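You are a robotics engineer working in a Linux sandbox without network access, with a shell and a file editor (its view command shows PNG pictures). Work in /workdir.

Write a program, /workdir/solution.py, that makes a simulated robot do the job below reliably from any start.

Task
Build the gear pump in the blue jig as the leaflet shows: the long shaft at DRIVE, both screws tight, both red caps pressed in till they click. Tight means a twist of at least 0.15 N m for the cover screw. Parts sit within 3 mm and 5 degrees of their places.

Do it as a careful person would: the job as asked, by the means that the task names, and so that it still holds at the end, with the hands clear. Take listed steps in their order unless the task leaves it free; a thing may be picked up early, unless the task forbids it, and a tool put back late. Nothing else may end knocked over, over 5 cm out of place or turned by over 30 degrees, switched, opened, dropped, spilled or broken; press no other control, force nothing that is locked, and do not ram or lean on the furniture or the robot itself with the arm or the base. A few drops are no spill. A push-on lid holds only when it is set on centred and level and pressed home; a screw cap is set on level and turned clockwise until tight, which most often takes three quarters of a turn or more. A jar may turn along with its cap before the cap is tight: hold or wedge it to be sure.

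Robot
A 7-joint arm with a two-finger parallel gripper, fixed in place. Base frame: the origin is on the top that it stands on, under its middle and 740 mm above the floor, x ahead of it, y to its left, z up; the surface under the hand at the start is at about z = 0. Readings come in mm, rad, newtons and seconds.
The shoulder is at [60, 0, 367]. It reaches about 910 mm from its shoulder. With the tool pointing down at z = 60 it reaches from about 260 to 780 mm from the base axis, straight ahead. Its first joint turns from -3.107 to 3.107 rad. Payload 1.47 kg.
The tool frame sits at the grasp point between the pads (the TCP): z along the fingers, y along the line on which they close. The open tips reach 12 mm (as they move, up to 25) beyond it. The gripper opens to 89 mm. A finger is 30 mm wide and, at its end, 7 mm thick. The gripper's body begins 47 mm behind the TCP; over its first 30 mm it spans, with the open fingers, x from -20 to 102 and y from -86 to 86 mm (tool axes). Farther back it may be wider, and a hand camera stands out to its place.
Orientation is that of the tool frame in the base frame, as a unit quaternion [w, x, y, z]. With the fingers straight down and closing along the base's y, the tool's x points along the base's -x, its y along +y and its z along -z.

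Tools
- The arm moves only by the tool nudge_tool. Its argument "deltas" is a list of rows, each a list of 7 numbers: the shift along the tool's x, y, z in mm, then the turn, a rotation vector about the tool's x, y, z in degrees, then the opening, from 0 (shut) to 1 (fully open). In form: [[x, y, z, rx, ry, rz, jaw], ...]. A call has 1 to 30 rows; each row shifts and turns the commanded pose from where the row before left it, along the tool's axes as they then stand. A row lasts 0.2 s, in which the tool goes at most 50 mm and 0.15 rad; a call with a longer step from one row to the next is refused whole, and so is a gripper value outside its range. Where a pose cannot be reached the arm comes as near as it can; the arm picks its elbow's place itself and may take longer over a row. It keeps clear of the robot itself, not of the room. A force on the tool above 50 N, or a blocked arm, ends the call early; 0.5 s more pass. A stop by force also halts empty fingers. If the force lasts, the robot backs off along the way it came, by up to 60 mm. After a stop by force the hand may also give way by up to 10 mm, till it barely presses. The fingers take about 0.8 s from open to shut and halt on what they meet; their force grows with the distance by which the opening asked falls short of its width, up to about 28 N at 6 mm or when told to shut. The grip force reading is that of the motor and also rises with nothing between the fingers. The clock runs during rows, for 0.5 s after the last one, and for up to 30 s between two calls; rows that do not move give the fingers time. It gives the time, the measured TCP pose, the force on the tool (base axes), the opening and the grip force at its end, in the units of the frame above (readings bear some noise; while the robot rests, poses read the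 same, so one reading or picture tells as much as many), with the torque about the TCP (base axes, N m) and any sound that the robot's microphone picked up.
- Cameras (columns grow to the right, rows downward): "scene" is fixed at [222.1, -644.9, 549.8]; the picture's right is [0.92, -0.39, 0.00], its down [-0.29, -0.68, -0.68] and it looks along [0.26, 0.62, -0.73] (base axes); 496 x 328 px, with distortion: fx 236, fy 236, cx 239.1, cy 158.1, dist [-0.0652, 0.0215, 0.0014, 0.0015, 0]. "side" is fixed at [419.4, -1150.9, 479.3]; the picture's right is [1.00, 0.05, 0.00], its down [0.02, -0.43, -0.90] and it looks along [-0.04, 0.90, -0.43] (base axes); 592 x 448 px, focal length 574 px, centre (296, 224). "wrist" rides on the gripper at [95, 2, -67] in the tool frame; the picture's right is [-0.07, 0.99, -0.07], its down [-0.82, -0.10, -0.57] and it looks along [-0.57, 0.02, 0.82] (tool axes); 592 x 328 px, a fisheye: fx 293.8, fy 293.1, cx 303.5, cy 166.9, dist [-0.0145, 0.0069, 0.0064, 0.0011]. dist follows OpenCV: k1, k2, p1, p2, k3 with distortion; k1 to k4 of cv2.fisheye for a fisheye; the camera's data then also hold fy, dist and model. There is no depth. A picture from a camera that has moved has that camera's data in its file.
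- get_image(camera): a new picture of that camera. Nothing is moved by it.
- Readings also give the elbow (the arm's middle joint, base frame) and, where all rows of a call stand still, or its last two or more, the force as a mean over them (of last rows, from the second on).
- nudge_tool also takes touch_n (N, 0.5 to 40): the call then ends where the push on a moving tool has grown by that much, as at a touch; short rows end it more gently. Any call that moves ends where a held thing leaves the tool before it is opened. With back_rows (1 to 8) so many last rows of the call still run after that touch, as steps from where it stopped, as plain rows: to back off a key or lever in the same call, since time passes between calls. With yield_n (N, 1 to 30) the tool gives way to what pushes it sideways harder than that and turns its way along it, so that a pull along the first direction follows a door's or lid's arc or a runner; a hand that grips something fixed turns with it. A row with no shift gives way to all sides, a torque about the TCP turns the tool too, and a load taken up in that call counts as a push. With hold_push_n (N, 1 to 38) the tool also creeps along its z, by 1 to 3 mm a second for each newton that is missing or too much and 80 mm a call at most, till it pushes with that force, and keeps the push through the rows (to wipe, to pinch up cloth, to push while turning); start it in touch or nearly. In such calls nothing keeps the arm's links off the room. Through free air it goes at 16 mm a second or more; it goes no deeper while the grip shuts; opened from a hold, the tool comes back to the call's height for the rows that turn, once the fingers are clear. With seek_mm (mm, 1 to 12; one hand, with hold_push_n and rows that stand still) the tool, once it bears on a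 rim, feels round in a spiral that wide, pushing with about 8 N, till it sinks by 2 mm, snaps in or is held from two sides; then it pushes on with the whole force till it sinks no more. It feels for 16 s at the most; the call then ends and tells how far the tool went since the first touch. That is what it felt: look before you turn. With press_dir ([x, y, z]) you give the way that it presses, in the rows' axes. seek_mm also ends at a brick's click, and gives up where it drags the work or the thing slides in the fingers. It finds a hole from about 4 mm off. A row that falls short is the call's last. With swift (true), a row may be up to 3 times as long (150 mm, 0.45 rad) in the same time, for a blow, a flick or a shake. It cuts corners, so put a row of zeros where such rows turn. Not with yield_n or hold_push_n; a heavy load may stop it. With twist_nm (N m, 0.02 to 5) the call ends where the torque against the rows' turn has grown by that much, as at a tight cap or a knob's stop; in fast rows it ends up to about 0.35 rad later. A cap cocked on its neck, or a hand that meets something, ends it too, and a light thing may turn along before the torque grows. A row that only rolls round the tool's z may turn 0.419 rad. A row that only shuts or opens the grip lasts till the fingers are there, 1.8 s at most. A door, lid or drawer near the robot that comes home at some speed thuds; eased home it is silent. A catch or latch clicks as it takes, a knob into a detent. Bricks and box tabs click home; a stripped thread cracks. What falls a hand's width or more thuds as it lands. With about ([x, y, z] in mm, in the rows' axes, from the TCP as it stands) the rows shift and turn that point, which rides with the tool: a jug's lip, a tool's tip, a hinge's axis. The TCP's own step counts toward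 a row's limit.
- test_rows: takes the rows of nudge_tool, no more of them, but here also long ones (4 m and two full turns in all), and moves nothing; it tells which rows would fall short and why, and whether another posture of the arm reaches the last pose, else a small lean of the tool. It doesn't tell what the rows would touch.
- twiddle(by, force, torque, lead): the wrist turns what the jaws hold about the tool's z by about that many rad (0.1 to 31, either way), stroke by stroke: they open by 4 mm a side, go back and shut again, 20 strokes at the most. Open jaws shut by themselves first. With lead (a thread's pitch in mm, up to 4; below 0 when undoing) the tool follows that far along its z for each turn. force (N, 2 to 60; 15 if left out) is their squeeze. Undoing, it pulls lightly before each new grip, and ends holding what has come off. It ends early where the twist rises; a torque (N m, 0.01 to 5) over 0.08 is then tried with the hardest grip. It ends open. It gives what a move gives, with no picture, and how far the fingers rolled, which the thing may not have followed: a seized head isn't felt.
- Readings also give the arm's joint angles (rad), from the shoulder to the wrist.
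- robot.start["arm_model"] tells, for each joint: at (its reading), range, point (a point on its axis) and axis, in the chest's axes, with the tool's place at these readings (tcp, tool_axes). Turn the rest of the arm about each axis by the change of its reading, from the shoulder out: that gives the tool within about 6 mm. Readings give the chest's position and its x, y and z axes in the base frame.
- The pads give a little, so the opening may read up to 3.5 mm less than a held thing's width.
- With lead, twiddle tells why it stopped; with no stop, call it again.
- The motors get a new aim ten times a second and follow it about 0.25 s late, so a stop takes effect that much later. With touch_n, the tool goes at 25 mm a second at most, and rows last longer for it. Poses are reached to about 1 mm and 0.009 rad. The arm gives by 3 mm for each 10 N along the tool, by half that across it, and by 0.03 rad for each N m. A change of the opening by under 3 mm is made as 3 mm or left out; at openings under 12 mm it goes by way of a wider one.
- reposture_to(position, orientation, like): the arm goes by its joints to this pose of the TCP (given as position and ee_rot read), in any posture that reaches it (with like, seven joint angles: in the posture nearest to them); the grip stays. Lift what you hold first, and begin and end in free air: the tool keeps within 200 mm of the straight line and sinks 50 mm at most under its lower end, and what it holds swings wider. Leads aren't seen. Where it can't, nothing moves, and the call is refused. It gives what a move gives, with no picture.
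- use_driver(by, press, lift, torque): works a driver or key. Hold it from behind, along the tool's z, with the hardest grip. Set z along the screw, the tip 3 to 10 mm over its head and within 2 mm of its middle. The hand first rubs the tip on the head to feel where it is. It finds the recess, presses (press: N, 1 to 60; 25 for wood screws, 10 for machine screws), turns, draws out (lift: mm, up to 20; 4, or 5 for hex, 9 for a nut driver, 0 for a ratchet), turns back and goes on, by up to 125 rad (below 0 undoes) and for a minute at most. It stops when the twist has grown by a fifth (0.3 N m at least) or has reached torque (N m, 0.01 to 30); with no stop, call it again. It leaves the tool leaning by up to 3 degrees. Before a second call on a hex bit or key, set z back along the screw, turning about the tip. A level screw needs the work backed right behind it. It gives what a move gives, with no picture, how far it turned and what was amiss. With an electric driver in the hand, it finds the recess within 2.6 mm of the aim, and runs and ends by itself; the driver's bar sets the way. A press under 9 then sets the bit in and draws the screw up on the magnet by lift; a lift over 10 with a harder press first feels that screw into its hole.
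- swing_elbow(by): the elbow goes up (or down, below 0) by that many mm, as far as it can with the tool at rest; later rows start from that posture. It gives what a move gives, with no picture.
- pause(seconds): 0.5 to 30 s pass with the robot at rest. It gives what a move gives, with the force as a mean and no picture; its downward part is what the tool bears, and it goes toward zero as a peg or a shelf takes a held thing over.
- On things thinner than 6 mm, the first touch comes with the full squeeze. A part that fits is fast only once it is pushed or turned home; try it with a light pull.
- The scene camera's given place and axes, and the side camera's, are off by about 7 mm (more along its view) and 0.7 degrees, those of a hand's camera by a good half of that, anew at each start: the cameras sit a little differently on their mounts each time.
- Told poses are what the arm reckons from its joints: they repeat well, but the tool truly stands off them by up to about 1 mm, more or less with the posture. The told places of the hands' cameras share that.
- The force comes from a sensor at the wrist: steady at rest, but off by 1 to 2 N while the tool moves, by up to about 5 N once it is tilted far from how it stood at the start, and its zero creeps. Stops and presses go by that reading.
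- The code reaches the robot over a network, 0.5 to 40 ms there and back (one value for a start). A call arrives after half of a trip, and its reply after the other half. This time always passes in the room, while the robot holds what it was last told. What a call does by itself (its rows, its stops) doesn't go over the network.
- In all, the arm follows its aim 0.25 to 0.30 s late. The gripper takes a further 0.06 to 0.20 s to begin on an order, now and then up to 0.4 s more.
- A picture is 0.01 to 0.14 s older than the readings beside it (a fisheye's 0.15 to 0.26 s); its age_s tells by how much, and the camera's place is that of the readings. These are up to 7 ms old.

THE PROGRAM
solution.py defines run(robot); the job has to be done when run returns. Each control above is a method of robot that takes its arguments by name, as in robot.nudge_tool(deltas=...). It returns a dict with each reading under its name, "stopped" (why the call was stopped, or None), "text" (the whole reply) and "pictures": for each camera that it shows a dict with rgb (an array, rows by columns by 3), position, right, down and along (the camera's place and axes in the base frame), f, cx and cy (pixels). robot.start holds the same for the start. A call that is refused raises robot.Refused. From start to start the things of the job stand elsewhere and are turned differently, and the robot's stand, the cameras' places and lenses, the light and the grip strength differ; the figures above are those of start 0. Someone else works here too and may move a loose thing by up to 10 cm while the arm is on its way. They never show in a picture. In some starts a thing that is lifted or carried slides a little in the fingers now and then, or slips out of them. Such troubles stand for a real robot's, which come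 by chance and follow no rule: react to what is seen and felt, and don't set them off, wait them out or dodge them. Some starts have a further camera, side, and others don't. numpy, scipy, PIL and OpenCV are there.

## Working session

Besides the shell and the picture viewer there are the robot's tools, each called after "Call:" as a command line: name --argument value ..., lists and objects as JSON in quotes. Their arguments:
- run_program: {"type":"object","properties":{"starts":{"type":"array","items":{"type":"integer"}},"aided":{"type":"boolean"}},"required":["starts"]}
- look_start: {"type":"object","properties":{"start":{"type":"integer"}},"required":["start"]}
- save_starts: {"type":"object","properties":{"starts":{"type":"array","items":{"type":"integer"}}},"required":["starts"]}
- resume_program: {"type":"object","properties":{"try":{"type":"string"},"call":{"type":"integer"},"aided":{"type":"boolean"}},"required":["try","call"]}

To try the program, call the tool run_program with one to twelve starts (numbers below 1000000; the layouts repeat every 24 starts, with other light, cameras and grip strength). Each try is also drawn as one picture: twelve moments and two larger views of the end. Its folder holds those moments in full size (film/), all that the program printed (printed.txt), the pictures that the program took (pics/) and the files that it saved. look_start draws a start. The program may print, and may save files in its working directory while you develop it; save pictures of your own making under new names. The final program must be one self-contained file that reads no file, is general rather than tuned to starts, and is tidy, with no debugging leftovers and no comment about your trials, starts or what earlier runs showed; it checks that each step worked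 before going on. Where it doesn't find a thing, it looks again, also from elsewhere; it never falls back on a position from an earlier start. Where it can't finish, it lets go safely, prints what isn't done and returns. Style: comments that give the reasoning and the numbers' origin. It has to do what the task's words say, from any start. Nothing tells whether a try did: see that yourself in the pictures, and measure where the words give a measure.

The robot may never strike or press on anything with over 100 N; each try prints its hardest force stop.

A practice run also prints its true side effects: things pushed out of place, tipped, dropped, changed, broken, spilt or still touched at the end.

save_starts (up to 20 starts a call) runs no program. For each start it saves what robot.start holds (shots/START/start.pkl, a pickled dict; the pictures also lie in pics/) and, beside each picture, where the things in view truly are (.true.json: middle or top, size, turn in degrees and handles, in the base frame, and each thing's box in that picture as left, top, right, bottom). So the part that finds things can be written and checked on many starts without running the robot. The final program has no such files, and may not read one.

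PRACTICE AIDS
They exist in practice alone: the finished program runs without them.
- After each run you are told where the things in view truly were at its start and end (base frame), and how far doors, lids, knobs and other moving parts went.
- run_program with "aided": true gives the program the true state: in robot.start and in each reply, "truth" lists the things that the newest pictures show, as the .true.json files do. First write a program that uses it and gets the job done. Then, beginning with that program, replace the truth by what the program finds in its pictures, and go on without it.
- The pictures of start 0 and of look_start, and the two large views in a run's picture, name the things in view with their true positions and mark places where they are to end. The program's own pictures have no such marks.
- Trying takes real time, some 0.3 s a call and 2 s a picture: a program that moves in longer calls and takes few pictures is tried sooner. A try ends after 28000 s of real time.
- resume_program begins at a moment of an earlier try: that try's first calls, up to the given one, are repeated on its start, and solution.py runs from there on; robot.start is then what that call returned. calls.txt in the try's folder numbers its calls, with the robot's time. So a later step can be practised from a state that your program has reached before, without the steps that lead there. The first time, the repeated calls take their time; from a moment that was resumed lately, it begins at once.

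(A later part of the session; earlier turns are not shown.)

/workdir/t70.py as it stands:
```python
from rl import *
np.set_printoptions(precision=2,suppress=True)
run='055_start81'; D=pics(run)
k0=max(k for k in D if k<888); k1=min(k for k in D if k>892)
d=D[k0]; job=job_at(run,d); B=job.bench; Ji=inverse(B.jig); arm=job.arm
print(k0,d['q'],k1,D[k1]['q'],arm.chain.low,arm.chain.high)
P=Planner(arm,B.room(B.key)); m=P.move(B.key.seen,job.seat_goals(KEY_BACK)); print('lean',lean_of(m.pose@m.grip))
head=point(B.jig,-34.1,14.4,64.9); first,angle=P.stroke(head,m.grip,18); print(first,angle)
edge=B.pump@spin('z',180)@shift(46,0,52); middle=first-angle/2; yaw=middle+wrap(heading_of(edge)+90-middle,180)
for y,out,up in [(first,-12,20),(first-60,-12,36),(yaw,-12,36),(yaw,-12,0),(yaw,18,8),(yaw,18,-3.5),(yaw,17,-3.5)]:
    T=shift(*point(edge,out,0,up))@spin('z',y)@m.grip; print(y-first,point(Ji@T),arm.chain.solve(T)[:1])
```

```bash
cd /workdir && cat src/01_geometry.py src/02_parts.py; cat tn; cat ev; cat lg
```

```text
"""Builds the gear pump in the blue jig, in the order of the leaflet.

The wrist camera finds the jig and is calibrated on it, then finds the parts by their colour and
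outline. Each part is looked at again just before it is taken. Grips and paths are chosen against
a height map of the bench. Each step is checked by touch, by sound or by the wrist's torque.

Lengths are in mm, forces in N, angles in degrees (joint angles in rad). A pose is a 4 x 4 matrix
in the base frame; the helpers also take stacks of poses.
"""
import copy
import functools
import itertools
from collections import defaultdict, namedtuple

import cv2
import numpy as np
from scipy.optimize import least_squares
from scipy.spatial.transform import Rotation


class Setback(Exception):
    """One attempt went wrong; the step can be tried again after a new look."""


class NoWay(Setback):
    """The arm cannot get to a pose; it has not moved."""


class CannotFinish(Exception):
    """The job has to be left unfinished."""


# ---------------------------------------------------------------------------------------------
# Geometry
# ---------------------------------------------------------------------------------------------

def shift(x, y, z):
    offset = np.stack(np.broadcast_arrays(x, y, z), -1)
    pose = np.tile(np.eye(4), offset.shape[:-1] + (1, 1))
    pose[..., :3, 3] = offset
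    return pose


def spin(axis, degrees):
    angle = np.radians(np.asarray(degrees, float))
    i, j = {"x": (1, 2), "y": (2, 0), "z": (0, 1)}[axis]
    pose = np.tile(np.eye(4), angle.shape + (1, 1))
    pose[..., i, i] = pose[..., j, j] = np.cos(angle)
    pose[..., j, i], pose[..., i, j] = np.sin(angle), -np.sin(angle)
    return pose


def rigid(position, rotation):
    pose = shift(*position)
    pose[:3, :3] = rotation
    return pose


def twist(values):
    """The pose for a shift and a rotation vector (degrees), given as six numbers."""
    return rigid(values[:3], Rotation.from_rotvec(np.radians(values[3:6])).as_matrix())


def untwist(pose):
    return np.r_[pose[:3, 3], np.degrees(Rotation.from_matrix(pose[:3, :3]).as_rotvec())]


inverse = np.linalg.inv


def between(start, goal, count):
    """The poses that cut the straight way from one to the other into so many steps."""
    motion = untwist(inverse(start) @ goal)
    return start @ np.array([twist(motion * k / count) for k in range(count + 1)])


def place(pose, points):
    return np.asarray(points, float) @ np.swapaxes(pose[..., :3, :3], -1, -2) + pose[..., None, :3, 3]


def point(pose, x=0.0, y=0.0, z=0.0):
    return (pose @ np.array([x, y, z, 1.0]))[..., :3]


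def raised(pose, height):
    return shift(0, 0, height) @ pose


def facing(heading, lean=0.0):
    """Tool axes. The camera looks toward the heading; a lean above 0 swings the fingers that way."""
    return spin("z", heading) @ spin("y", 180 - np.asarray(lean, float))


def bearing(vector):
    return np.degrees(np.arctan2(vector[..., 1], vector[..., 0]))


def heading_of(pose):
    """The heading of a tool pose, or the yaw of a part: both keep their y axis level."""
    return bearing(pose[..., :3, 1]) - 90


def tilt_of(pose):
    return np.degrees(np.arccos(np.clip(pose[..., 2, 2], -1, 1)))


def wrap(degrees, period=360):
    return (degrees + period / 2) % period - period / 2


def unit(vectors):
    return vectors / (np.linalg.norm(vectors, axis=-1, keepdims=True) + 1e-9)


def combinations(*axes):
    """All combinations of the given values, as one flat array for each axis."""
    return [grid.ravel() for grid in np.meshgrid(*[np.asarray(a, float) for a in axes], indexing="ij")]


def block(xs, ys, zs, spacing):
    axes = [np.linspace(a, b, int(np.ceil(abs(b - a) / spacing)) + 1) for a, b in (xs, ys, zs)]
    return np.stack(combinations(*axes), -1)


def circle(x, y, z, radius, count=24):
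    angle = np.arange(count) * 2 * np.pi / count
    return np.c_[x + radius * np.cos(angle), y + radius * np.sin(angle), np.full(count, float(z))]


def rectangle(x0, x1, y0, y1, z=0.0):
    return np.array([[x0, y0, z], [x1, y0, z], [x1, y1, z], [x0, y1, z]], float)


def loop(points):
    """An edge is a list of short pieces, each a row of its middle and its span. This one is closed."""
    return np.c_[points, (np.roll(points, -1, 0) - np.roll(points, 1, 0)) / 2]


def stretch(start, end, spacing=2.5):
    """A straight edge."""
    start, end = np.asarray(start, float), np.asarray(end, float)
    count = max(2, int(np.linalg.norm(end - start) / spacing))
    points = start + (np.arange(count)[:, None] + 0.5) / count * (end - start)
    return np.c_[points, np.tile((end - start) / count, (count, 1))]


def sides(corners, inset, spacing):
    """The edges of a polygon, without its corners."""
    pairs = zip(corners, np.roll(corners, -1, 0))
    return np.vstack([stretch(a + inset * unit(b - a), b - inset * unit(b - a), spacing) for a, b in pairs])


# ---------------------------------------------------------------------------------------------
# The kinds of part
# ---------------------------------------------------------------------------------------------
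# All sizes of the parts, the jig and the racks were measured in calibrated wrist pictures and with
# the jaws. A part's frame sits in the middle of its underside as it stands in the pump. For an eye
# given in that frame, a kind tells its edges and its swatches: points of a known material.

def from_above(eye):
    return unit(eye)[2] > 0.68


class Slab:
    """End plate, housing or cover: 92 x 54 with rounded corners. Rings are (x, y, z, radius)."""
    rests = (0,)
    reversible = False
    DOWEL_HOLES = ((-33, -16), (33, 16))
    SCREW_HOLES = ((33, -16), (-33, 16))
    OUTLINE = np.vstack([circle(x, y, 0, 9.5, 16)[np.arange(4 * k, 4 * k + 5) % 16]
                         for k, (x, y) in enumerate([(36.5, 17.5), (-36.5, 17.5), (-36.5, -17.5), (36.5, -17.5)])])

    def __init__(self, name, material, top, rings, period):
        self.name, self.material, self.length, self.period = name, material, top, period
        self.skin = np.vstack([self.OUTLINE, self.OUTLINE + [0, 0, top], block((-36, 36), (-27, 27), (0, 0), 9)])
        rims = [sides(rectangle(-46, 46, -27, 27, top - 0.5), 9, 4)]
        rims += [loop(circle(x, y, top - 0.4, 5.4, 12)) for x, y in self.DOWEL_HOLES]
        rims += [loop(circle(x, y, top - 0.4, 4.6, 12)) for x, y in self.SCREW_HOLES]
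        for x, y, z, radius in rings:
            rim = loop(circle(x, y, z - 0.4, radius, int(2.2 * radius)))
            rims.append(rim[rim[:, 0] * x >= 0])        # the housing's two bores run into each other
        self.rims = np.vstack(rims)
        self.bosses = [circle(*ring) for ring in rings if ring[2] > top]
        self.marks = {material: np.vstack([rectangle(-20, 20, -22, 22, top), circle(0, 0, top, 38, 2)])}

    def edges(self, eye, held=False):
        return self.rims

    def swatches(self, eye):
        return self.marks

    def yaws(self, tilt):
        return np.arange(0, self.period, 4.0)

    def resting(self, tilt):
        return np.eye(4)

    def obstacles(self, pose):
        return [place(pose, points) for points in [self.skin] + self.bosses]

    def rod(self, pose, count):
        """The part in plan, as a row of discs: the row's two ends, and the discs' radii."""
        return place(pose, [[-19, 0, 0], [19, 0, 0]]), np.full(count, 27.0)


class Turned:
    """A part made of round sections, each given as (from z, to z, radius)."""
    period = 360

    def __init__(self, name, material, sections, rests, reversible=False, bore=0):
        self.name, self.material, self.sections = name, material, np.array(sections, float)
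        self.rests, self.reversible, self.bore = rests, reversible, bore
        self.length = self.sections[-1, 1]
        self.skin = np.vstack([circle(0, 0, z, radius, 12) for low, high, radius in sections for z in (low, high)])

    def edges(self, eye, held=False):
        above = from_above(eye) and not held
        rows = np.vstack([rows for section in self.sections for rows in self.section_edges(eye, above, *section)])
        # On a plain part only the outline shows, where the line of sight misses the part both before
        # and behind. Teeth and metal end faces also stand out against the part itself.
        steps = np.arange(1, 45, 1.2)
        if self.material in ("red", "black") or not (above or isinstance(self, Gear)):
            steps = np.r_[steps, -steps]
        rows = rows[~self.contains(rows[:, None, :3] + steps[:, None] * unit(eye - rows[:, :3])[:, None]).any(1)]
        if self.bore and above:
            rows = np.vstack([rows, loop(circle(0, 0, self.length, self.bore, 16))])
        return rows

    def contains(self, points):
        z, out = points[..., 2], np.hypot(points[..., 0], points[..., 1])
        radius = self.sections[np.searchsorted(self.sections[:-1, 1], z), 2]
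        near_step = np.abs(z[..., None] - self.sections[:-1, 1]).min(-1, initial=1) < 0.2
        return (z > 0.2) & (z < self.length - 0.2) & (out < np.where(near_step, self.sections[0, 2], radius) - 0.7)

    def section_edges(self, eye, above, low, high, radius):
        rows = [loop(circle(0, 0, z, radius - 0.5, 16)) for z in (low, high)]       # the rims are chamfered
        aside = np.hypot(*eye[:2])
        if aside > 3 * radius:
            for side in (-1, 1):
                tangent = spin("z", bearing(eye) + side * np.degrees(np.arccos(radius / aside)))
                rows.append(stretch(point(tangent, radius, 0, low + 0.5), point(tangent, radius, 0, high - 0.5),
                                    2 * np.linalg.norm(eye) / aside))
        return rows

    def swatches(self, eye):
        if from_above(eye):
            return {self.material: circle(0, 0, self.length, (self.bore + self.sections[-1, 2]) / 2, 8)}
        return {self.material: np.c_[np.zeros((8, 2)), np.linspace(2.5, self.length - 2.5, 8)]}

    def yaws(self, tilt):
        """Steps in which the ends move by about 3 mm."""
        if tilt % 180 == 0:
            return np.zeros(1)
        return np.arange(0, 180 if self.reversible and tilt == 90 else 360, 360 / round(self.length))

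    def resting(self, tilt):
        """The pose at that tilt with the middle over the origin and the lowest point at z = 0."""
        pose = spin("y", tilt) @ shift(0, 0, -self.length / 2)
        return raised(pose, -place(pose, self.skin)[:, 2].min())

    def obstacles(self, pose):
        return list(place(pose, self.skin).reshape(len(self.sections), -1, 3))

    def rod(self, pose, count):
        z = np.linspace(5, self.length - 5, count)
        return place(pose, [[0, 0, z[0]], [0, 0, z[-1]]]), self.sections[np.searchsorted(self.sections[:-1, 1], z), 2]


class Gear(Turned):
    """Ten teeth, from radius 9.4 to 15, on a 12 mm shaft."""
    period = 36
    FACE = 29.6
    TOOTH = np.array([[9.4, -1.4, 0], [12, -1.7, 0], [14.8, -0.7, 0], [14.8, 0.7, 0], [12, 1.7, 0], [9.4, 1.4, 0]])

    def __init__(self, name, length, rests, reversible):
        super().__init__(name, "steel", [(0, 12, 6), (12, self.FACE, 15), (self.FACE, length, 6)], rests, reversible)
        self.corners = place(spin("z", np.arange(0, 360, self.period)), self.TOOTH).reshape(-1, 3)
        self.spans = np.roll(self.corners, -1, 0) - self.corners

    def contains(self, points):
        out = np.hypot(points[..., 0], points[..., 1])
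        aside = out * np.abs(np.sin(np.radians(wrap(bearing(points), self.period))))
        return super().contains(points) & ((out < 9.2) | (aside < np.interp(out, [9.4, 12, 14.8], [1.1, 1.4, 0.5])))

    def section_edges(self, eye, above, low, high, radius):
        # From above, the shaft's end is the clearest mark, and what lies under the teeth is in the dark.
        if high != self.FACE:
            weight = 1 if not above else 2 if high > self.FACE else 0
            return super().section_edges(eye, above, low, high, radius) * weight
        rows = [np.c_[self.corners + self.spans / 2 + [0, 0, z], self.spans] for z in ([high] if above else [low, high])]
        lit = np.cross(self.spans, eye - self.corners)[:, 2] < 0
        ridges = [] if above else self.corners[lit != np.roll(lit, 1)]
        return rows + [stretch(corner + [0, 0, low], corner + [0, 0, high], 4) for corner in ridges
                       if np.linalg.norm(corner) > 11]

    def resting(self, tilt):
        """A lying gear rests on two teeth, wherever its shaft ends."""
        pose = super().resting(tilt) @ spin("z", self.period / 2)
        if abs(tilt) < 20:
            return pose
        return raised(pose, -place(pose @ shift(0, 0, self.sections[1, :2]), self.corners)[..., 2].min())

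    def yaws(self, tilt):
        return super().yaws(tilt) if tilt else np.arange(0, self.period, 6.0)


class Key(Turned):
    """The hex key: a shaft, a neck and, along its y, a 72 x 18 x 18 handle with all its edges bevelled."""
    period = 180
    HANDLE = 107        # the height of the handle's middle
    CORNERS = np.vstack([np.stack(combinations(*3 * [(-1, 1)]), -1) * half
                         for half in ((9, 30.7, 3.7), (3.7, 36, 3.7), (3.7, 30.7, 9))]) + [0, 0, HANDLE]

    def __init__(self):
        super().__init__("hex key", "yellow", [(0, 88, 3.1), (88, 98, 7), (98, 116, 9)], rests=(87, 180))
        self.skin = np.vstack([self.skin[:48], self.CORNERS])

    def edges(self, eye, held=False):
        """The handle's outline and the end of the shaft."""
        rays = (self.CORNERS - eye) @ np.linalg.svd([eye - [0, 0, self.HANDLE]])[2].T
        hull = cv2.convexHull((rays[:, 1:] / rays[:, :1]).astype(np.float32), returnPoints=False)
        end, _, *flanks = self.section_edges(eye, False, 0, 44, self.sections[0, 2])
        return np.vstack([sides(self.CORNERS[hull.ravel()], 0.5, 2.5), end] + flanks)

    def swatches(self, eye):
        return {self.material: block((0, 0), (-30, 30), (self.HANDLE, self.HANDLE), 8)}

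    def yaws(self, tilt):
        return super().yaws(tilt) if tilt % 180 else np.arange(0, self.period, 5.0)


DRIVE_X = -12.5         # where the drive shaft stands; the idler's is opposite
PORTS = ((0, -17.4), (0, 17.4))
BOSS_TOP = 17.6         # the shaft seal and the disc over the idler stand this high on the cover

END_PLATE = Slab("end plate", "grey", 18, [(x, 0, 18, 9.4) for x in (DRIVE_X, -DRIVE_X)], period=180)
HOUSING = Slab("housing", "green", 18, [(x, 0, 18, 15.7) for x in (DRIVE_X, -DRIVE_X)], period=180)
COVER = Slab("cover", "grey", 16, [(DRIVE_X, 0, BOSS_TOP, 8.9), (DRIVE_X, 0, BOSS_TOP, 6.2), (-DRIVE_X, 0, BOSS_TOP, 8.2)]
             + [(x, y, 16, 5.6) for x, y in PORTS], period=360)
COVER.marks["brass"] = circle(DRIVE_X, 0, BOSS_TOP, 7.6, 8)     # the seal tells the cover's way round

# The rests are the tilts at which a part lies still: on an end, on a flank or on two rims.
BUSH = Turned("bush", "brass", [(0, 14, 9)], rests=(0, 90), reversible=True, bore=6.2)
DOWEL = Turned("dowel", "bright", [(0, 42, 5)], rests=(0, 90), reversible=True)
DRIVE_GEAR = Gear("drive gear", 67.6, rests=(0, 90, 103, 115), reversible=False)
IDLER_GEAR = Gear("idler gear", 41.6, rests=(0, 54, 90), reversible=True)
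SCREW = Turned("screw", "black", [(0, 40, 3.9), (40, 48, 6.5)], rests=(85.5,))
CAP = Turned("cap", "red", [(0, 8, 5.1), (8, 20, 8)], rests=(0, 90, 180))
KEY = Key()


#!/bin/bash
grep -E " TURN (60|6) |FELT|PRINT|STOWED" runs/$1/log.txt | sed -E 's/  +/ /g; s/\[ /[/g; s/ \]/]/g; s/ F \[[^]]*\]//; s/stopped.*/S/; s/twist [-0-9.]+ //; s/TURN 60 //; s/depth /d/; s/yaw //; s/tip //; s/head //' | awk -v a=$2 -v b=$3 '$1>a && $1<b {$2=""; print}' | cut -c1-60 | paste -d'|' - - -
#!/bin/bash
# events of a run: ev RUN [from to]
awk -v a=${2:-0} -v b=${3:-99999} '$1>=a&&$1<=b&&$3~/^[A-Z]/' runs/$1/log.txt | sed -E 's/  +/ /g; s/\[ /[/g; s/ \]/]/g; s/ top in tool//' | cut -c1-${W:-150}
#!/bin/bash
awk -v a=$2 -v b=$3 '$1>=a&&$1<=b' runs/$1/log.txt | grep -v "picture \[" | sed -E 's/  +/ /g; s/\[ /[/g; s/ \]/]/g; s/\/move//; s/\/visit//;s/insert\/lower/L/' | cut -c1-${W:-150}
```

```bash
cd /workdir && time python3 t70.py; ./lg 055_start81 876 900; cat rl.py | head -60; sed -n 1,60p t19.py
```

```text
601 [-0.7   1.    0.    1.06  0.4   0.89 -0.31] 917 [-0.67 -0.02 -0.    2.66  0.24  0.2  -0.37] [-3.05 -2.02 -3.05 -0.05 -3.05 -1.66 -3.05] [3.05 2.06 3.05 3.16 3.05 3.11 3.05]
lean -22.0
195.0 240
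0.0 [-36.    -0.95 176.22] [[-0.76  0.33  0.    2.03  0.22  1.12 -2.72]]
-60.0 [-34.98  -0.48 192.22] [[-0.81  0.11 -0.    2.33  0.55  0.79 -2.01]]
-144.6347541666691 [-33.96  -1.6  192.22] [[-0.67 -0.04  0.    2.68 -0.05  0.12  0.07]]
-144.6347541666691 [-33.96  -1.6  156.22] [[-0.69  0.08 -0.01  2.68 -0.14 -0.01  0.14]]
-144.6347541666691 [-63.96  -1.66 164.22] [[-0.69 -0.03  0.    2.79 -0.13 -0.    0.13]]
-144.6347541666691 [-63.96  -1.66 152.72] [[-0.73  0.02  0.    2.78 -0.28 -0.05  0.25]]
-144.6347541666691 [-62.96  -1.66 152.72] [[-0.72  0.02  0.    2.78 -0.27 -0.05  0.24]]
 876 1299.7 tighten_screws/drive/tighten/set_down/feel [-35.4 15. 177.7] F [-0.6 0.6 -0.7] T -0.06 -0.10 -0.03 w 17.6 
 877 1300.7 tighten_screws/drive/tighten/set_down/settle [-34.3 15.4 178.5] F [-0.6 0.5 -0.9] T -0.05 -0.10 -0.02 w 17.6 
 878 1301.6 tighten_screws/drive/tighten/set_down/settle [-35.8 16. 178.1] F [-0.7 0.6 -0.9] T -0.05 -0.09 -0.02 w 17.6 
 879 1303.3 tighten_screws/drive/tighten/set_down/feel [-34.9 15.8 169.1] F [-0.9 0.5 0.6] T -0.02 -0.07 -0.03 w 17.6 stopped in row 6: the force on t
 880 1306.1 tighten_screws/drive/tighten/turn [-34.7 15.6 169.1] F [-0.2 0.4 2.8] T -0.07 -0.11 -0.04 w 17.6 
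 880 1306.1 TURN 60 yaw -60 depth -0.1 twist -0.02 F [0.5 -0.2 3.7] tip [0.3 -0.2] head [-34.1 14.4 64.9] 
 881 1307.2 tighten_screws/drive/tighten/lift_off [-35.4 15.8 174.7] F [-0.6 0.4 -0.8] T -0.04 -0.10 -0.04 w 17.6 
 882 1308.2 tighten_screws/drive/tighten/lift_off/rise [-35.1 15.9 179.1] F [-0.7 0.4 -0.7] T -0.05 -0.11 -0.04 w 17.6 
 883 1309.2 tighten_screws/drive/tighten/search/feel_tip [-34.9 15.6 192.9] F [-0.6 0.4 -0.5] T -0.04 -0.11 -0.05 w 17.6 
 884 1312.3 tighten_screws/drive/tighten/search/feel_tip/swing [-32.9 14.9 192.7] F [-0.6 0.7 -0.3] T -0.07 -0.08 0.00 w 17.6 
 885 1313.5 tighten_screws/drive/tighten/search/feel_tip [-33.4 -1.8 193.1] F [-0.6 0.6 -0.5] T -0.08 -0.10 -0.01 w 17.6 
 886 1317.0 tighten_screws/drive/tighten/search/feel_tip/feel [-32.7 -2.2 155.9] F [-0.4 0.5 0.5] T -0.10 -0.08 0.00 w 17.6 stopped in row 15: the for
 887 1318.8 tighten_screws/drive/tighten/search/feel_tip [-64.4 -1.7 163.9] F [-0.7 0.5 -0.4] T -0.06 -0.10 -0.01 w 17.6 
 888 1320.5 tighten_screws/drive/tighten/search/feel_tip/feel [-63.8 -1.3 151.9] F [0.3 0.6 -1.1] T -0.08 -0.01 -0.03 w 17.6 
 889 1321.9 tighten_screws/drive/tighten/search/feel_tip [-62.6 8.8 146.3] F [7.8 8.8 -6.8] T -0.85 0.48 -0.37 w 17.6 
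 890 1322.8 tighten_screws/drive/tighten/search/feel_tip [-54.8 21.4 150.2] F [38.4 24.1 -6.3] T -2.06 2.99 -1.62 w 16.5 stopped in row 2: the force o
 891 1323.5 tighten_screws/drive/tighten/search/feel_tip [-111.5 86.3 93.2] F [-0.1 1.3 -0.9] T -0.16 -0.02 -0.03 w 17.6 stopped in row 2: the force o
 892 1329.2 tighten_screws/drive/tighten/search/feel_tip [-128.3 -3.1 191.9] F [-0.8 0.5 -0.6] T -0.07 -0.13 0.01 w 17.6 
 892 1329.2 FELT [0.3 -74.2 -0.8]
 892 1329.2 PRINT tightening the screws: the key has slid in the fingers and is taken anew
 893 1332.8 tighten_screws/fit/clear_hand/stow_key/hover/travel/cross [311.8 75.3 168.1] F [-0.6 0.6 -0.9] T -0.09 -0.10 0.00 w 17.6 
 894 1333.7 tighten_screws/fit/clear_hand/stow_key/hover/travel [311. 75.2 168.1] F [-0.6 0.6 -0.5] T -0.09 -0.10 0.00 w 17.6 
 895 1336.3 tighten_screws/fit/clear_hand/stow_key/stow/set_down/swing [237.5 74.5 167.4] F [-0.5 0.5 -0.3] T -0.06 -0.07 -0.01 w 17.6 
 896 1337.6 tighten_screws/fit/clear_hand/stow_key/stow/set_down/feel [237.9 75.2 153.5] F [-0.8 0.6 -0.7] T -0.08 -0.13 0.00 w 17.6 
 897 1338.6 tighten_screws/fit/clear_hand/stow_key/stow/set_down/settle [237.2 73.8 152.5] F [-0.7 0.6 -0.6] T -0.08 -0.11 0.01 w 17.6 
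 898 1339.5 tighten_screws/fit/clear_hand/stow_key/stow/set_down/settle [237.2 73. 153.] F [-1. 0.3 -0.6] T -0.05 -0.13 0.00 w 17.6 
 899 1341.9 tighten_screws/fit/clear_hand/stow_key/stow/set_down/feel [238.3 75.9 134.1] F [-0.5 0.6 -0.5] T -0.08 -0.07 0.00 w 17.6 
 900 1347.7 tighten_screws/fit/clear_hand/stow_key/stow [306.2 77.3 130.2] F [-7.1 5.4 -0.5] T 0.33 0.45 0.00 w 17.9 
from ds import *
import sys,time
KINDS={k.name:k for k in NAMES.values()}
def pics(run):
    f=open(glob.glob('/workdir/runs/%s/pics.pkl'%run)[0],'rb'); out={}
    while True:
        try: d=pickle.load(f)
        except Exception: break
        out[d['n']]=d
    return out
def bench(d):
    b=d['bench']; B=Bench(b['jig'],b['leaflet']); B.pump=b['pump']
    for p,(n,s,seat) in zip(B.parts,b['parts']):
        p.seat=seat
        if s:
            p.seen=Sighting.__new__(Sighting); p.seen.kind=p.kind; p.seen.pose,p.seen.spot,p.seen.tilt,p.seen.floor=s; p.where=p.seen.middle
    return B
def view(d,B=None):
    P=dict(d['P'],rgb=cv2.imdecode(d['P']['png'],1)); v=View(P,d['mount'],(d['T'],d['w']))
    return (B or bench(d)).prepare(v) if d['bench'] else v
def job_at(run,d):
    class R: pass
    r=R(); r.start=pickle.load(open(glob.glob('/workdir/runs/%s/start.pkl'%run)[0],'rb')); job=Job(r)
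    job.eye.bench=bench(d); job.eye.mount=d['mount']; job.arm.pose=d['T']; job.arm.posture=d['q']; job.arm.width=d['w']; return job
def overlay(d,k=1):
    v=view(d); im=cv2.resize(gam(v.picture['rgb']),None,fx=k,fy=k,interpolation=cv2.INTER_CUBIC)
    if d['bench']:
        B=bench(d); L=[(p.kind,p.seen.pose if p.seen else B.pump@p.seat) for p in B.parts if p.seen or (p.seat is not None and (p is B.top_slab() or p.seat[2,3]+p.kind.length>=B.top_slab().seat[2,3]+17))]
        if d['held']: L.append((KINDS[d['held'][0]],d['T']@inverse(d['held'][1][1])))
        for kind,pose in L:
            e=kind.edges(point(inverse(pose),*v.eye)); px=v.project(place(pose,e[:,:3]))
            for p,s in zip((px+.5)*k-.5,v.shows(px)): cv2.circle(im,tuple(np.round(p*16).astype(int).tolist()),7,(0,255,255) if s else (255,0,255),-1,cv2.LINE_AA,4)
    cv2.putText(im,str(d['n']),(2,14),0,.5,(255,255,0),1); return im
if __name__=='__main__':
    D=pics(sys.argv[1]); ns=[int(n) for n in sys.argv[2:]]
    sheet([overlay(D[n],2 if len(ns)==1 else 1) for n in ns],min(2,len(ns)))
"""planner test on benches made from the truth; args: start[:seed]"""
from rl import *
import json,os
from sim2d import raked
def truth(s):
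    out={}
    for f in glob.glob('/workdir/shots/%d/pics/*.true.json'%s):
        d=json.load(open(f))
        for t in (d if isinstance(d,list) else d['things']): out[t['name'],tuple(t['centre'])]=t
    return list(out.values())
def put(p,spot,tilt,floor=-np.inf):
    s=p.seen=Sighting.__new__(Sighting); s.kind=p.kind; s.spot=spot; s.tilt=tilt; s.floor=floor; s.pose=spot@p.kind.resting(tilt); p.where=s.middle
def mk(s,seed=0):
    class R: pass
    r=R(); r.start=pickle.load(open('/workdir/shots/%d/start.pkl'%s,'rb')); job=Job(r); T=truth(s); rng=np.random.default_rng(seed*100+s)
    ds=[t for t in T if t['name']=='pump dowel' and t['tilt']<5]; yaw=ds[0]['yaw']; ds.sort(key=lambda t:np.dot(t['centre'],point(spin('z',yaw),1)))
    jig=shift(*ds[0]['centre'])@spin('z',yaw)@shift(-159,20,-15); top=raised(jig,-10)
    L=[t for t in T if t['name']=='leaflet']; L=shift(*L[0]['centre'][:2],top[2,3])@spin('z',L[0]['yaw'])@shift(0,-94.5,0) if L else top@shift(60,215,0)
    B=job.eye.bench=Bench(jig,L); put(B.key,jig@shift(310,75,-6)@spin('z',90),0,jig[2,3]+40)
    for t in T:
        K=NAMES.get(t['name']); p=next((p for p in B.parts if p.kind is K and not p.seen),None)
        if not p: continue
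        c=np.array(t['centre']); tilt=min(K.rests,key=lambda x:min(abs(x-t['tilt']),abs(180-x-t['tilt']) if K.reversible else 999))
        h=[h for h in B.holes(K) if np.linalg.norm((point(h[0])-c)[:2])<4]
        if h and tilt==0 or h and K is SCREW: put(p,h[0][0],0,h[0][1]); continue
        off={SCREW:107*rng.choice([-1,1]),CAP:180}.get(K,90*rng.choice([-1,1])) if tilt%180 else 0
        put(p,shift(*c[:2],top[2,3])@spin('z',t['yaw']+off),tilt)
    for p in B.parts[:-1]:
        if p.seen and p.seen.floor>-np.inf: continue
        base=p.seen.spot if p.seen else top@shift(150,-60,0); tilt=p.seen.tilt if p.seen else p.kind.rests[-1]
        if seed and len(p.kind.rests)>1 and rng.random()<.4 and p.kind is not BUSH: tilt=rng.choice(p.kind.rests)
        room=B.room(p); old=p.seen
        for k in range(300):
            a=(40 if seed or not old else k/5); put(p,shift(*rng.uniform(-a,a,2),0)@base@spin('z',rng.uniform(-1,1)*(180 if seed else k*2)),tilt)
            pts=place(p.seen.pose,np.vstack([p.kind.skin,(p.kind.skin+p.kind.skin[::-1])/2])); pts[:,2]=top[2,3]+1
            if room.headroom(pts,4 if seed else 0)>0 and np.linalg.norm((p.where-job.arm.chain.shoulder)[:2])<825: break
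        else: p.seen=old
    return job,B
def from_run(run):
    D=pics(run); d=next(d for d in D.values() if 'find/' in d['tag']); job=job_at(run,d); return job,job.bench
def trip(job,room,tool,w,least):
    arm=job.arm; goal=raised(tool,max(least,12-arm.headroom(room,tool,w))); q=arm.posture_for(room,tool,70)
    if q is None: q=arm.posture_for(room,goal)
    else:
        q,ok=arm.chain.follow(goal,q); q=q[0]
        if not ok[0]: print("   hover short",untwist(inverse(arm.chain.forward(q)[0][0])@goal).round(1),q.round(2))
    if q is None: raise NoWay('hover unreachable')
    job.last=(room,goal,q,w); arm.route(room,goal,q,w); arm.pose,arm.posture=goal,q
def test(arg,verbose):
    job,B=from_run(arg) if '_' in arg else mk(*map(int,arg.split(':'))); jy=heading_of(B.jig); out=[]; t0=time.time(); JP=lambda p:point(inverse(B.jig),*p)[:2].round().astype(int)
    for step in STEPS:
        ps=[p for p in B.parts if p.kind is step.kind and p.seen]
        if not ps: out.append(step.kind.name+' lost'); continue
        seq=''; first=None
        for k in range(7):
            part=min(ps,key=lambda p:p.seen.tilt>20); K=part.kind; T=tilt_of(part.seen.pose); room=B.room(part); first=first or '%s T%.0f%s a%.0f'%(K.name,T,JP(part.seen.middle),wrap(bearing(part.seen.pose[:3,2])-jy))
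            try:
                m=job.choose_move(part,step)
                if not m:
                    raked(job,part,verbose,put); seq+='R'; continue
real	0m0.851s
user	0m0.858s
sys	0m0.114s
```

```bash
cd /workdir && ./lg 055_start89 1035 1085; ls runs/055_start89 | head; sed -n 1060,1072p runs/055_start89/calls.txt | cut -c1-250
```

```text
1035 1415.8 tighten_screws/drive/tighten/turn [-38.3 20.6 168.3] F [-2.1 -2.6 4.8] T -0.06 -0.17 0.15 w 18.0 
1035 1415.8 TURN 60 yaw -180 depth 4.6 twist 0.22 F [-1.5 -1.5 5.5] tip [-0.4 -7.9] head [-33.3 16.3 64.3] 
1036 1416.7 tighten_screws/drive/tighten/pull_tight/turn [-37.6 19.9 168.3] F [-1.1 -1. 4.7] T 0.12 -0.32 0.17 w 18.0 
1036 1416.7 TURN 6 yaw -186 depth 4.6 twist 0.23 F [-0.5 0.1 5.4] tip [-1.2 -7.4] head [-32.7 15.4 64.3] 
1037 1417.7 tighten_screws/drive/tighten/pull_tight/turn [-37.4 20.3 168.3] F [-0.4 -1.7 3.3] T 0.04 -0.44 0.18 w 18.0 
1037 1417.7 TURN 6 yaw -192 depth 4.6 twist 0.24 F [0.2 -0.6 4.] tip [-1.2 -7.4] head [-32.7 15.4 64.2] 
1038 1418.6 tighten_screws/drive/tighten/pull_tight/turn [-36.8 20. 168.3] F [-0.4 -0.5 3.7] T 0.09 -0.46 0.17 w 18.0 
1038 1418.6 TURN 6 yaw -198 depth 4.6 twist 0.23 F [0.2 0.6 4.4] tip [-1.2 -7.4] head [-32.7 15.4 64.2] 
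1039 1419.7 tighten_screws/drive/tighten/pull_tight/turn [-36.5 20.3 168.3] F [-1.1 -1.8 3.9] T -0.01 -0.43 0.17 w 18.0 
1039 1419.7 TURN 6 yaw -204 depth 4.6 twist 0.23 F [-0.5 -0.7 4.6] tip [-1.2 -7.4] head [-32.7 15.4 64.2] 
1040 1420.6 tighten_screws/drive/tighten/pull_tight/turn [-35.8 20.2 168.3] F [-0.9 -0.5 3.8] T 0.23 -0.40 0.13 w 18.0 
1040 1420.6 TURN 6 yaw -210 depth 4.6 twist 0.19 F [-0.3 0.6 4.5] tip [-1.2 -7.4] head [-32.7 15.4 64.2] 
1041 1421.6 tighten_screws/drive/tighten/pull_tight/turn [-35.9 20.5 168.3] F [-1.5 -1.1 1.6] T 0.10 -0.40 0.14 w 18.0 
1041 1421.6 TURN 6 yaw -216 depth 4.6 twist 0.21 F [-0.9 0. 2.3] tip [-1.2 -7.4] head [-32.7 15.4 64.2] 
1042 1422.5 tighten_screws/drive/tighten/pull_tight/turn [-34.9 20.4 168.2] F [-2.2 0.3 5.3] T 0.37 -0.37 0.13 w 18.0 
1042 1422.5 TURN 6 yaw -222 depth 4.7 twist 0.20 F [-1.6 1.4 6.] tip [-1.2 -7.4] head [-32.7 15.4 64.1] 
1043 1423.5 tighten_screws/drive/tighten/lift_off/turn [-35.9 20.2 168.4] F [0.1 -0.2 3.1] T 0.25 -0.60 0.15 w 18.0 
1043 1423.5 TURN -2 yaw -220 depth 4.5 twist 0.21 F [0.7 0.9 3.8] tip [-1.2 -7.4] head [-32.7 15.4 64.1] 
1044 1424.4 tighten_screws/drive/tighten/lift_off/turn [-36.2 20.6 168.3] F [0. -1.6 3.7] T 0.11 -0.57 0.13 w 18.0 
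1044 1424.4 TURN -2 yaw -218 depth 4.6 twist 0.19 F [0.6 -0.5 4.4] tip [-1.2 -7.4] head [-32.7 15.4 64.1] 
1045 1425.3 tighten_screws/drive/tighten/lift_off/turn [-36. 20.7 168.3] F [-0.2 -1.7 4.2] T 0.14 -0.50 0.11 w 18.0 
1045 1425.3 TURN -2 yaw -216 depth 4.6 twist 0.17 F [0.4 -0.6 4.9] tip [-1.2 -7.4] head [-32.7 15.4 64.1] 
1046 1426.3 tighten_screws/drive/tighten/lift_off/turn [-35.8 20.7 168.4] F [-0.4 -2. 1.5] T 0.03 -0.54 0.15 w 18.0 
1046 1426.3 TURN -2 yaw -214 depth 4.5 twist 0.21 F [0.2 -0.9 2.2] tip [-1.2 -7.4] head [-32.7 15.4 64.2] 
1047 1427.2 tighten_screws/drive/tighten/lift_off/turn [-36. 20. 168.3] F [-1.4 0.3 3.9] T 0.24 -0.38 0.13 w 18.0 
1047 1427.2 TURN -2 yaw -212 depth 4.6 twist 0.19 F [-0.8 1.4 4.6] tip [-1.2 -7.4] head [-32.7 15.4 64.2] 
1048 1428.2 tighten_screws/drive/tighten/lift_off/turn [-36.8 20. 168.2] F [-1. -1.6 3.6] T 0.04 -0.44 0.13 w 18.0 
1048 1428.2 TURN -2 yaw -210 depth 4.7 twist 0.19 F [-0.4 -0.5 4.3] tip [-1.2 -7.4] head [-32.7 15.4 64.2] 
1049 1429.1 tighten_screws/drive/tighten/lift_off/turn [-37.1 19.9 168.2] F [0.2 -2. 3.3] T 0.07 -0.47 0.11 w 18.0 
1049 1429.1 TURN -2 yaw -208 depth 4.7 twist 0.17 F [0.8 -0.9 4.] tip [-1.2 -7.4] head [-32.7 15.4 64.2] 
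1050 1430.1 tighten_screws/drive/tighten/lift_off/turn [-36.7 19.5 168.3] F [-0.2 -0.3 1.5] T 0.19 -0.51 0.15 w 18.0 
1050 1430.1 TURN -2 yaw -206 depth 4.6 twist 0.21 F [0.4 0.8 2.2] tip [-1.2 -7.4] head [-32.7 15.4 64.2] 
1051 1431.0 tighten_screws/drive/tighten/lift_off/turn [-37.4 19.6 168.] F [-0.1 -1.2 3.4] T 0.13 -0.46 0.12 w 18.0 
1051 1431.0 TURN -2 yaw -204 depth 4.9 twist 0.18 F [0.5 -0.1 4.1] tip [-1.2 -7.4] head [-32.7 15.4 64.2] 
1052 1432.0 tighten_screws/drive/tighten/lift_off/turn [-37.2 20.1 168.] F [-0.8 -2.4 3.5] T -0.07 -0.46 0.15 w 18.0 
1052 1432.0 TURN -2 yaw -202 depth 4.9 twist 0.21 F [-0.2 -1.3 4.2] tip [-1.2 -7.4] head [-32.7 15.4 64.2] 
1053 1432.9 tighten_screws/drive/tighten/lift_off/turn [-37.4 19.5 168.] F [-0.9 0.6 4.6] T 0.25 -0.32 0.11 w 18.0 
1053 1432.9 TURN -2 yaw -200 depth 4.9 twist 0.17 F [-0.3 1.7 5.3] tip [-1.2 -7.4] head [-32.7 15.4 64.2] 
1054 1433.9 tighten_screws/drive/tighten/lift_off/turn [-37.7 19.8 168.] F [-0.7 -3.2 1.2] T -0.07 -0.43 0.14 w 18.0 
1054 1433.9 TURN -2 yaw -198 depth 4.9 twist 0.20 F [-0.1 -2.1 1.9] tip [-1.2 -7.4] head [-32.7 15.4 64.2] 
1055 1434.8 tighten_screws/drive/tighten/lift_off/turn [-37.7 18.9 168.1] F [-0.3 -1.7 3.2] T -0.01 -0.43 0.13 w 18.0 
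1055 1434.8 TURN -2 yaw -196 depth 4.8 twist 0.19 F [0.3 -0.6 3.9] tip [-1.2 -7.4] head [-32.7 15.4 64.2] 
1056 1435.8 tighten_screws/drive/tighten/lift_off/turn [-38. 19. 168.1] F [-0.3 -0.7 4.] T 0.16 -0.40 0.13 w 18.0 
1056 1435.8 TURN -2 yaw -194 depth 4.8 twist 0.19 F [0.3 0.4 4.7] tip [-1.2 -7.4] head [-32.7 15.4 64.2] 
1057 1436.7 tighten_screws/drive/tighten/lift_off/turn [-37.8 18.7 168.1] F [-1.8 -1. 4.7] T 0.13 -0.29 0.13 w 18.0 
1057 1436.7 TURN -2 yaw -192 depth 4.8 twist 0.20 F [-1.2 0.1 5.4] tip [-1.2 -7.4] head [-32.7 15.4 64.2] 
1058 1437.7 tighten_screws/drive/tighten/lift_off/turn [-38.3 18. 168.4] F [1. -0.8 1.2] T 0.06 -0.53 0.14 w 18.0 
1058 1437.7 TURN -2 yaw -190 depth 4.6 twist 0.19 F [1.6 0.3 1.9] tip [-1.2 -7.4] head [-32.7 15.4 64.2] 
1059 1438.6 tighten_screws/drive/tighten/lift_off/turn [-38. 18.3 168.4] F [-0.6 -1.2 3.6] T 0.05 -0.33 0.12 w 18.0 
1059 1438.6 TURN -2 yaw -188 depth 4.6 twist 0.18 F [0. -0.1 4.3] tip [-1.2 -7.4] head [-32.7 15.4 64.2] 
1060 1439.6 tighten_screws/drive/tighten/lift_off/turn [-37.9 18.5 168.2] F [-1. -0.9 3.8] T 0.12 -0.32 0.13 w 18.0 
1060 1439.6 TURN -2 yaw -186 depth 4.8 twist 0.19 F [-0.4 0.2 4.5] tip [-1.2 -7.4] head [-32.7 15.4 64.3] 
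1061 1440.5 tighten_screws/drive/tighten/lift_off/turn [-38.8 18. 168.3] F [-0.6 -1.6 4.] T 0.04 -0.38 0.14 w 18.0 
1061 1440.5 TURN -2 yaw -184 depth 4.7 twist 0.20 F [0. -0.5 4.7] tip [-1.2 -7.4] head [-32.7 15.4 64.3] 
1062 1441.5 tighten_screws/drive/tighten/lift_off/turn [-39.2 18.2 168.3] F [0.1 -1.8 0.8] T -0.03 -0.39 0.13 w 18.0 
1062 1441.5 TURN -2 yaw -182 depth 4.6 twist 0.19 F [0.7 -0.7 1.5] tip [-1.2 -7.4] head [-32.7 15.4 64.3] 
1063 1442.8 tighten_screws/drive/tighten/lift_off/rise [-38.9 18.1 181.3] F [-1.7 -0.6 -0.2] T 0.09 -0.23 0.13 w 18.0 
1064 1448.3 tighten_screws/drive/tighten/set_down/swing [-27.7 11.4 180.5] F [-0.7 -1. -0.9] T 0.13 -0.08 -0.05 w 18.0 
1065 1449.3 tighten_screws/drive/tighten/set_down/settle [-28.4 10. 182.4] F [-0.4 -1. -0.9] T 0.13 -0.03 -0.04 w 18.0 
1066 1450.2 tighten_screws/drive/tighten/set_down/settle [-27.5 10.3 182.2] F [-0.5 -1.2 -0.6] T 0.14 -0.06 -0.04 w 18.0 
1067 1451.9 tighten_screws/drive/tighten/set_down/feel [-27.4 10.6 172.9] F [-0.3 -0.8 0.4] T 0.09 -0.02 -0.02 w 18.0 stopped in row 6: the force on t
1068 1454.6 tighten_screws/drive/tighten/turn [-34.6 8.8 173.] F [1.1 -1.3 2.7] T 0.04 -0.08 0.05 w 18.0 
1068 1454.6 TURN 60 yaw -61 depth -0.1 twist 0.10 F [1.6 -0.1 3.3] tip [-1.2 -7.4] head [-32.7 15.4 64.3] 
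1069 1455.6 tighten_screws/drive/tighten/lift_off/turn [-34. 9.1 173.3] F [0.1 -0.8 3.2] T 0.03 0.01 0.05 w 18.0 
1069 1455.6 TURN -2 yaw -59 depth -0.3 twist 0.09 F [0.6 0.4 3.8] tip [-1.2 -7.4] head [-32.7 15.4 64.3] 
1070 1456.5 tighten_screws/drive/tighten/lift_off/turn [-33.9 9.6 173.2] F [-0.9 -1.1 3.3] T 0.10 0.14 0.06 w 18.0 
1070 1456.5 TURN -2 yaw -57 depth -0.2 twist 0.10 F [-0.4 0.1 3.9] tip [-1.2 -7.4] head [-32.7 15.4 64.3] 
1071 1457.5 tighten_screws/drive/tighten/lift_off/turn [-33.4 9.7 172.9] F [-1. -1.1 4.4] T 0.02 0.11 0.05 w 18.0 
1071 1457.5 TURN -2 yaw -54 depth 0.1 twist 0.09 F [-0.5 0.1 5.] tip [-1.2 -7.4] head [-32.7 15.4 64.3] 
1072 1458.4 tighten_screws/drive/tighten/lift_off/turn [-33.7 9.8 173.] F [0.1 -0.9 3.5] T 0.06 0.03 0.05 w 18.0 
1072 1458.4 TURN -2 yaw -53 depth -0.0 twist 0.09 F [0.6 0.3 4.1] tip [-1.2 -7.4] head [-32.7 15.4 64.3] 
1073 1459.4 tighten_screws/drive/tighten/lift_off/turn [-33. 10. 172.9] F [-0.8 -1.3 4.1] T 0.00 0.11 0.05 w 18.0 
1073 1459.4 TURN -2 yaw -50 depth 0.1 twist 0.09 F [-0.3 -0.1 4.7] tip [-1.2 -7.4] head [-32.7 15.4 64.3] 
1074 1460.3 tighten_screws/drive/tighten/lift_off/turn [-33.4 10.6 171.6] F [0.2 -0.7 -0.2] T 0.06 0.01 0.05 w 18.0 
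1074 1460.3 TURN -2 yaw -48 depth 1.4 twist 0.09 F [0.7 0.5 0.4] tip [-1.2 -7.4] head [-32.7 15.4 64.3] 
1075 1461.3 tighten_screws/drive/tighten/lift_off/turn [-33.6 10.7 171.6] F [0. -1. 3.6] T 0.08 0.02 0.04 w 18.0 
1075 1461.3 TURN -2 yaw -46 depth 1.4 twist 0.08 F [0.5 0.2 4.2] tip [-1.2 -7.4] head [-32.7 15.4 64.3] 
1076 1462.2 tighten_screws/drive/tighten/lift_off/turn [-32.9 11.2 171.9] F [-1.1 -1.1 3.] T 0.11 0.12 0.05 w 18.0 
1076 1462.2 TURN -2 yaw -44 depth 1.1 twist 0.09 F [-0.6 0.1 3.6] tip [-1.2 -7.4] head [-32.7 15.4 64.3] 
1077 1463.2 tighten_screws/drive/tighten/lift_off/turn [-33.1 11.4 172.] F [-0.1 -1.8 3.7] T 0.05 0.03 0.05 w 18.0 
1077 1463.2 TURN -2 yaw -43 depth 1.0 twist 0.09 F [0.4 -0.6 4.3] tip [-1.2 -7.4] head [-32.7 15.4 64.3] 
1078 1464.1 tighten_screws/drive/tighten/lift_off/turn [-32.5 10.8 171.8] F [-1.1 -0.4 4.1] T 0.18 0.15 0.05 w 18.0 
1078 1464.1 TURN -2 yaw -40 depth 1.1 twist 0.09 F [-0.6 0.8 4.7] tip [-1.2 -7.4] head [-32.7 15.4 64.3] 
1079 1465.1 tighten_screws/drive/tighten/lift_off/turn [-32.6 10.8 171.9] F [0.3 -0.7 4.] T 0.02 -0.02 0.02 w 18.0 
1079 1465.1 TURN -2 yaw -38 depth 1.0 twist 0.06 F [0.8 0.5 4.6] tip [-1.2 -7.4] head [-32.7 15.4 64.3] 
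1080 1466.0 tighten_screws/drive/tighten/lift_off/turn [-32.5 11.4 172.] F [-0.7 -2.3 1.8] T -0.02 0.12 0.04 w 18.0 
1080 1466.0 TURN -2 yaw -36 depth 1.0 twist 0.08 F [-0.2 -1.1 2.4] tip [-1.2 -7.4] head [-32.7 15.4 64.3] 
1081 1467.0 tighten_screws/drive/tighten/lift_off/turn [-31.9 11.3 172.] F [-1.9 -1.8 6.3] T -0.01 0.16 0.02 w 18.0 
1081 1467.0 TURN -2 yaw -34 depth 1.0 twist 0.06 F [-1.4 -0.6 6.9] tip [-1.2 -7.4] head [-32.7 15.4 64.3] 
1082 1468.1 tighten_screws/drive/tighten/lift_off [-33. 11.8 176.2] F [0. -0.7 -1.2] T 0.11 -0.02 0.03 w 18.0 
1083 1469.0 tighten_screws/drive/tighten/lift_off/rise [-33. 12. 182.6] F [0.1 -0.6 -1.] T 0.09 0.02 0.03 w 18.0 
1084 1470.0 tighten_screws/drive/tighten/search/feel_tip [-32.2 11.7 196.6] F [0.3 -0.6 -1.3] T 0.11 0.04 0.04 w 18.0 
1085 1473.8 tighten_screws/drive/tighten/search/feel_tip/swing [-40. 16.3 196.2] F [-0.9 -0.5 -0.6] T 0.04 -0.13 0.07 w 18.0 
calls.txt
film
film.png
log.txt
pics
pics.pkl
printed.txt
solution.py
start.pkl
1060 1442.8 s nudge_tool
1061 1448.3 s nudge_tool
1062 1449.3 s nudge_tool
1063 1450.2 s nudge_tool
1064 1451.9 s nudge_tool
1065 1454.6 s nudge_tool
1066 1455.6 s nudge_tool
1067 1456.5 s nudge_tool
1068 1457.5 s nudge_tool
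1069 1458.4 s nudge_tool
1070 1459.4 s nudge_tool
1071 1460.3 s nudge_tool
1072 1461.3 s nudge_tool
```

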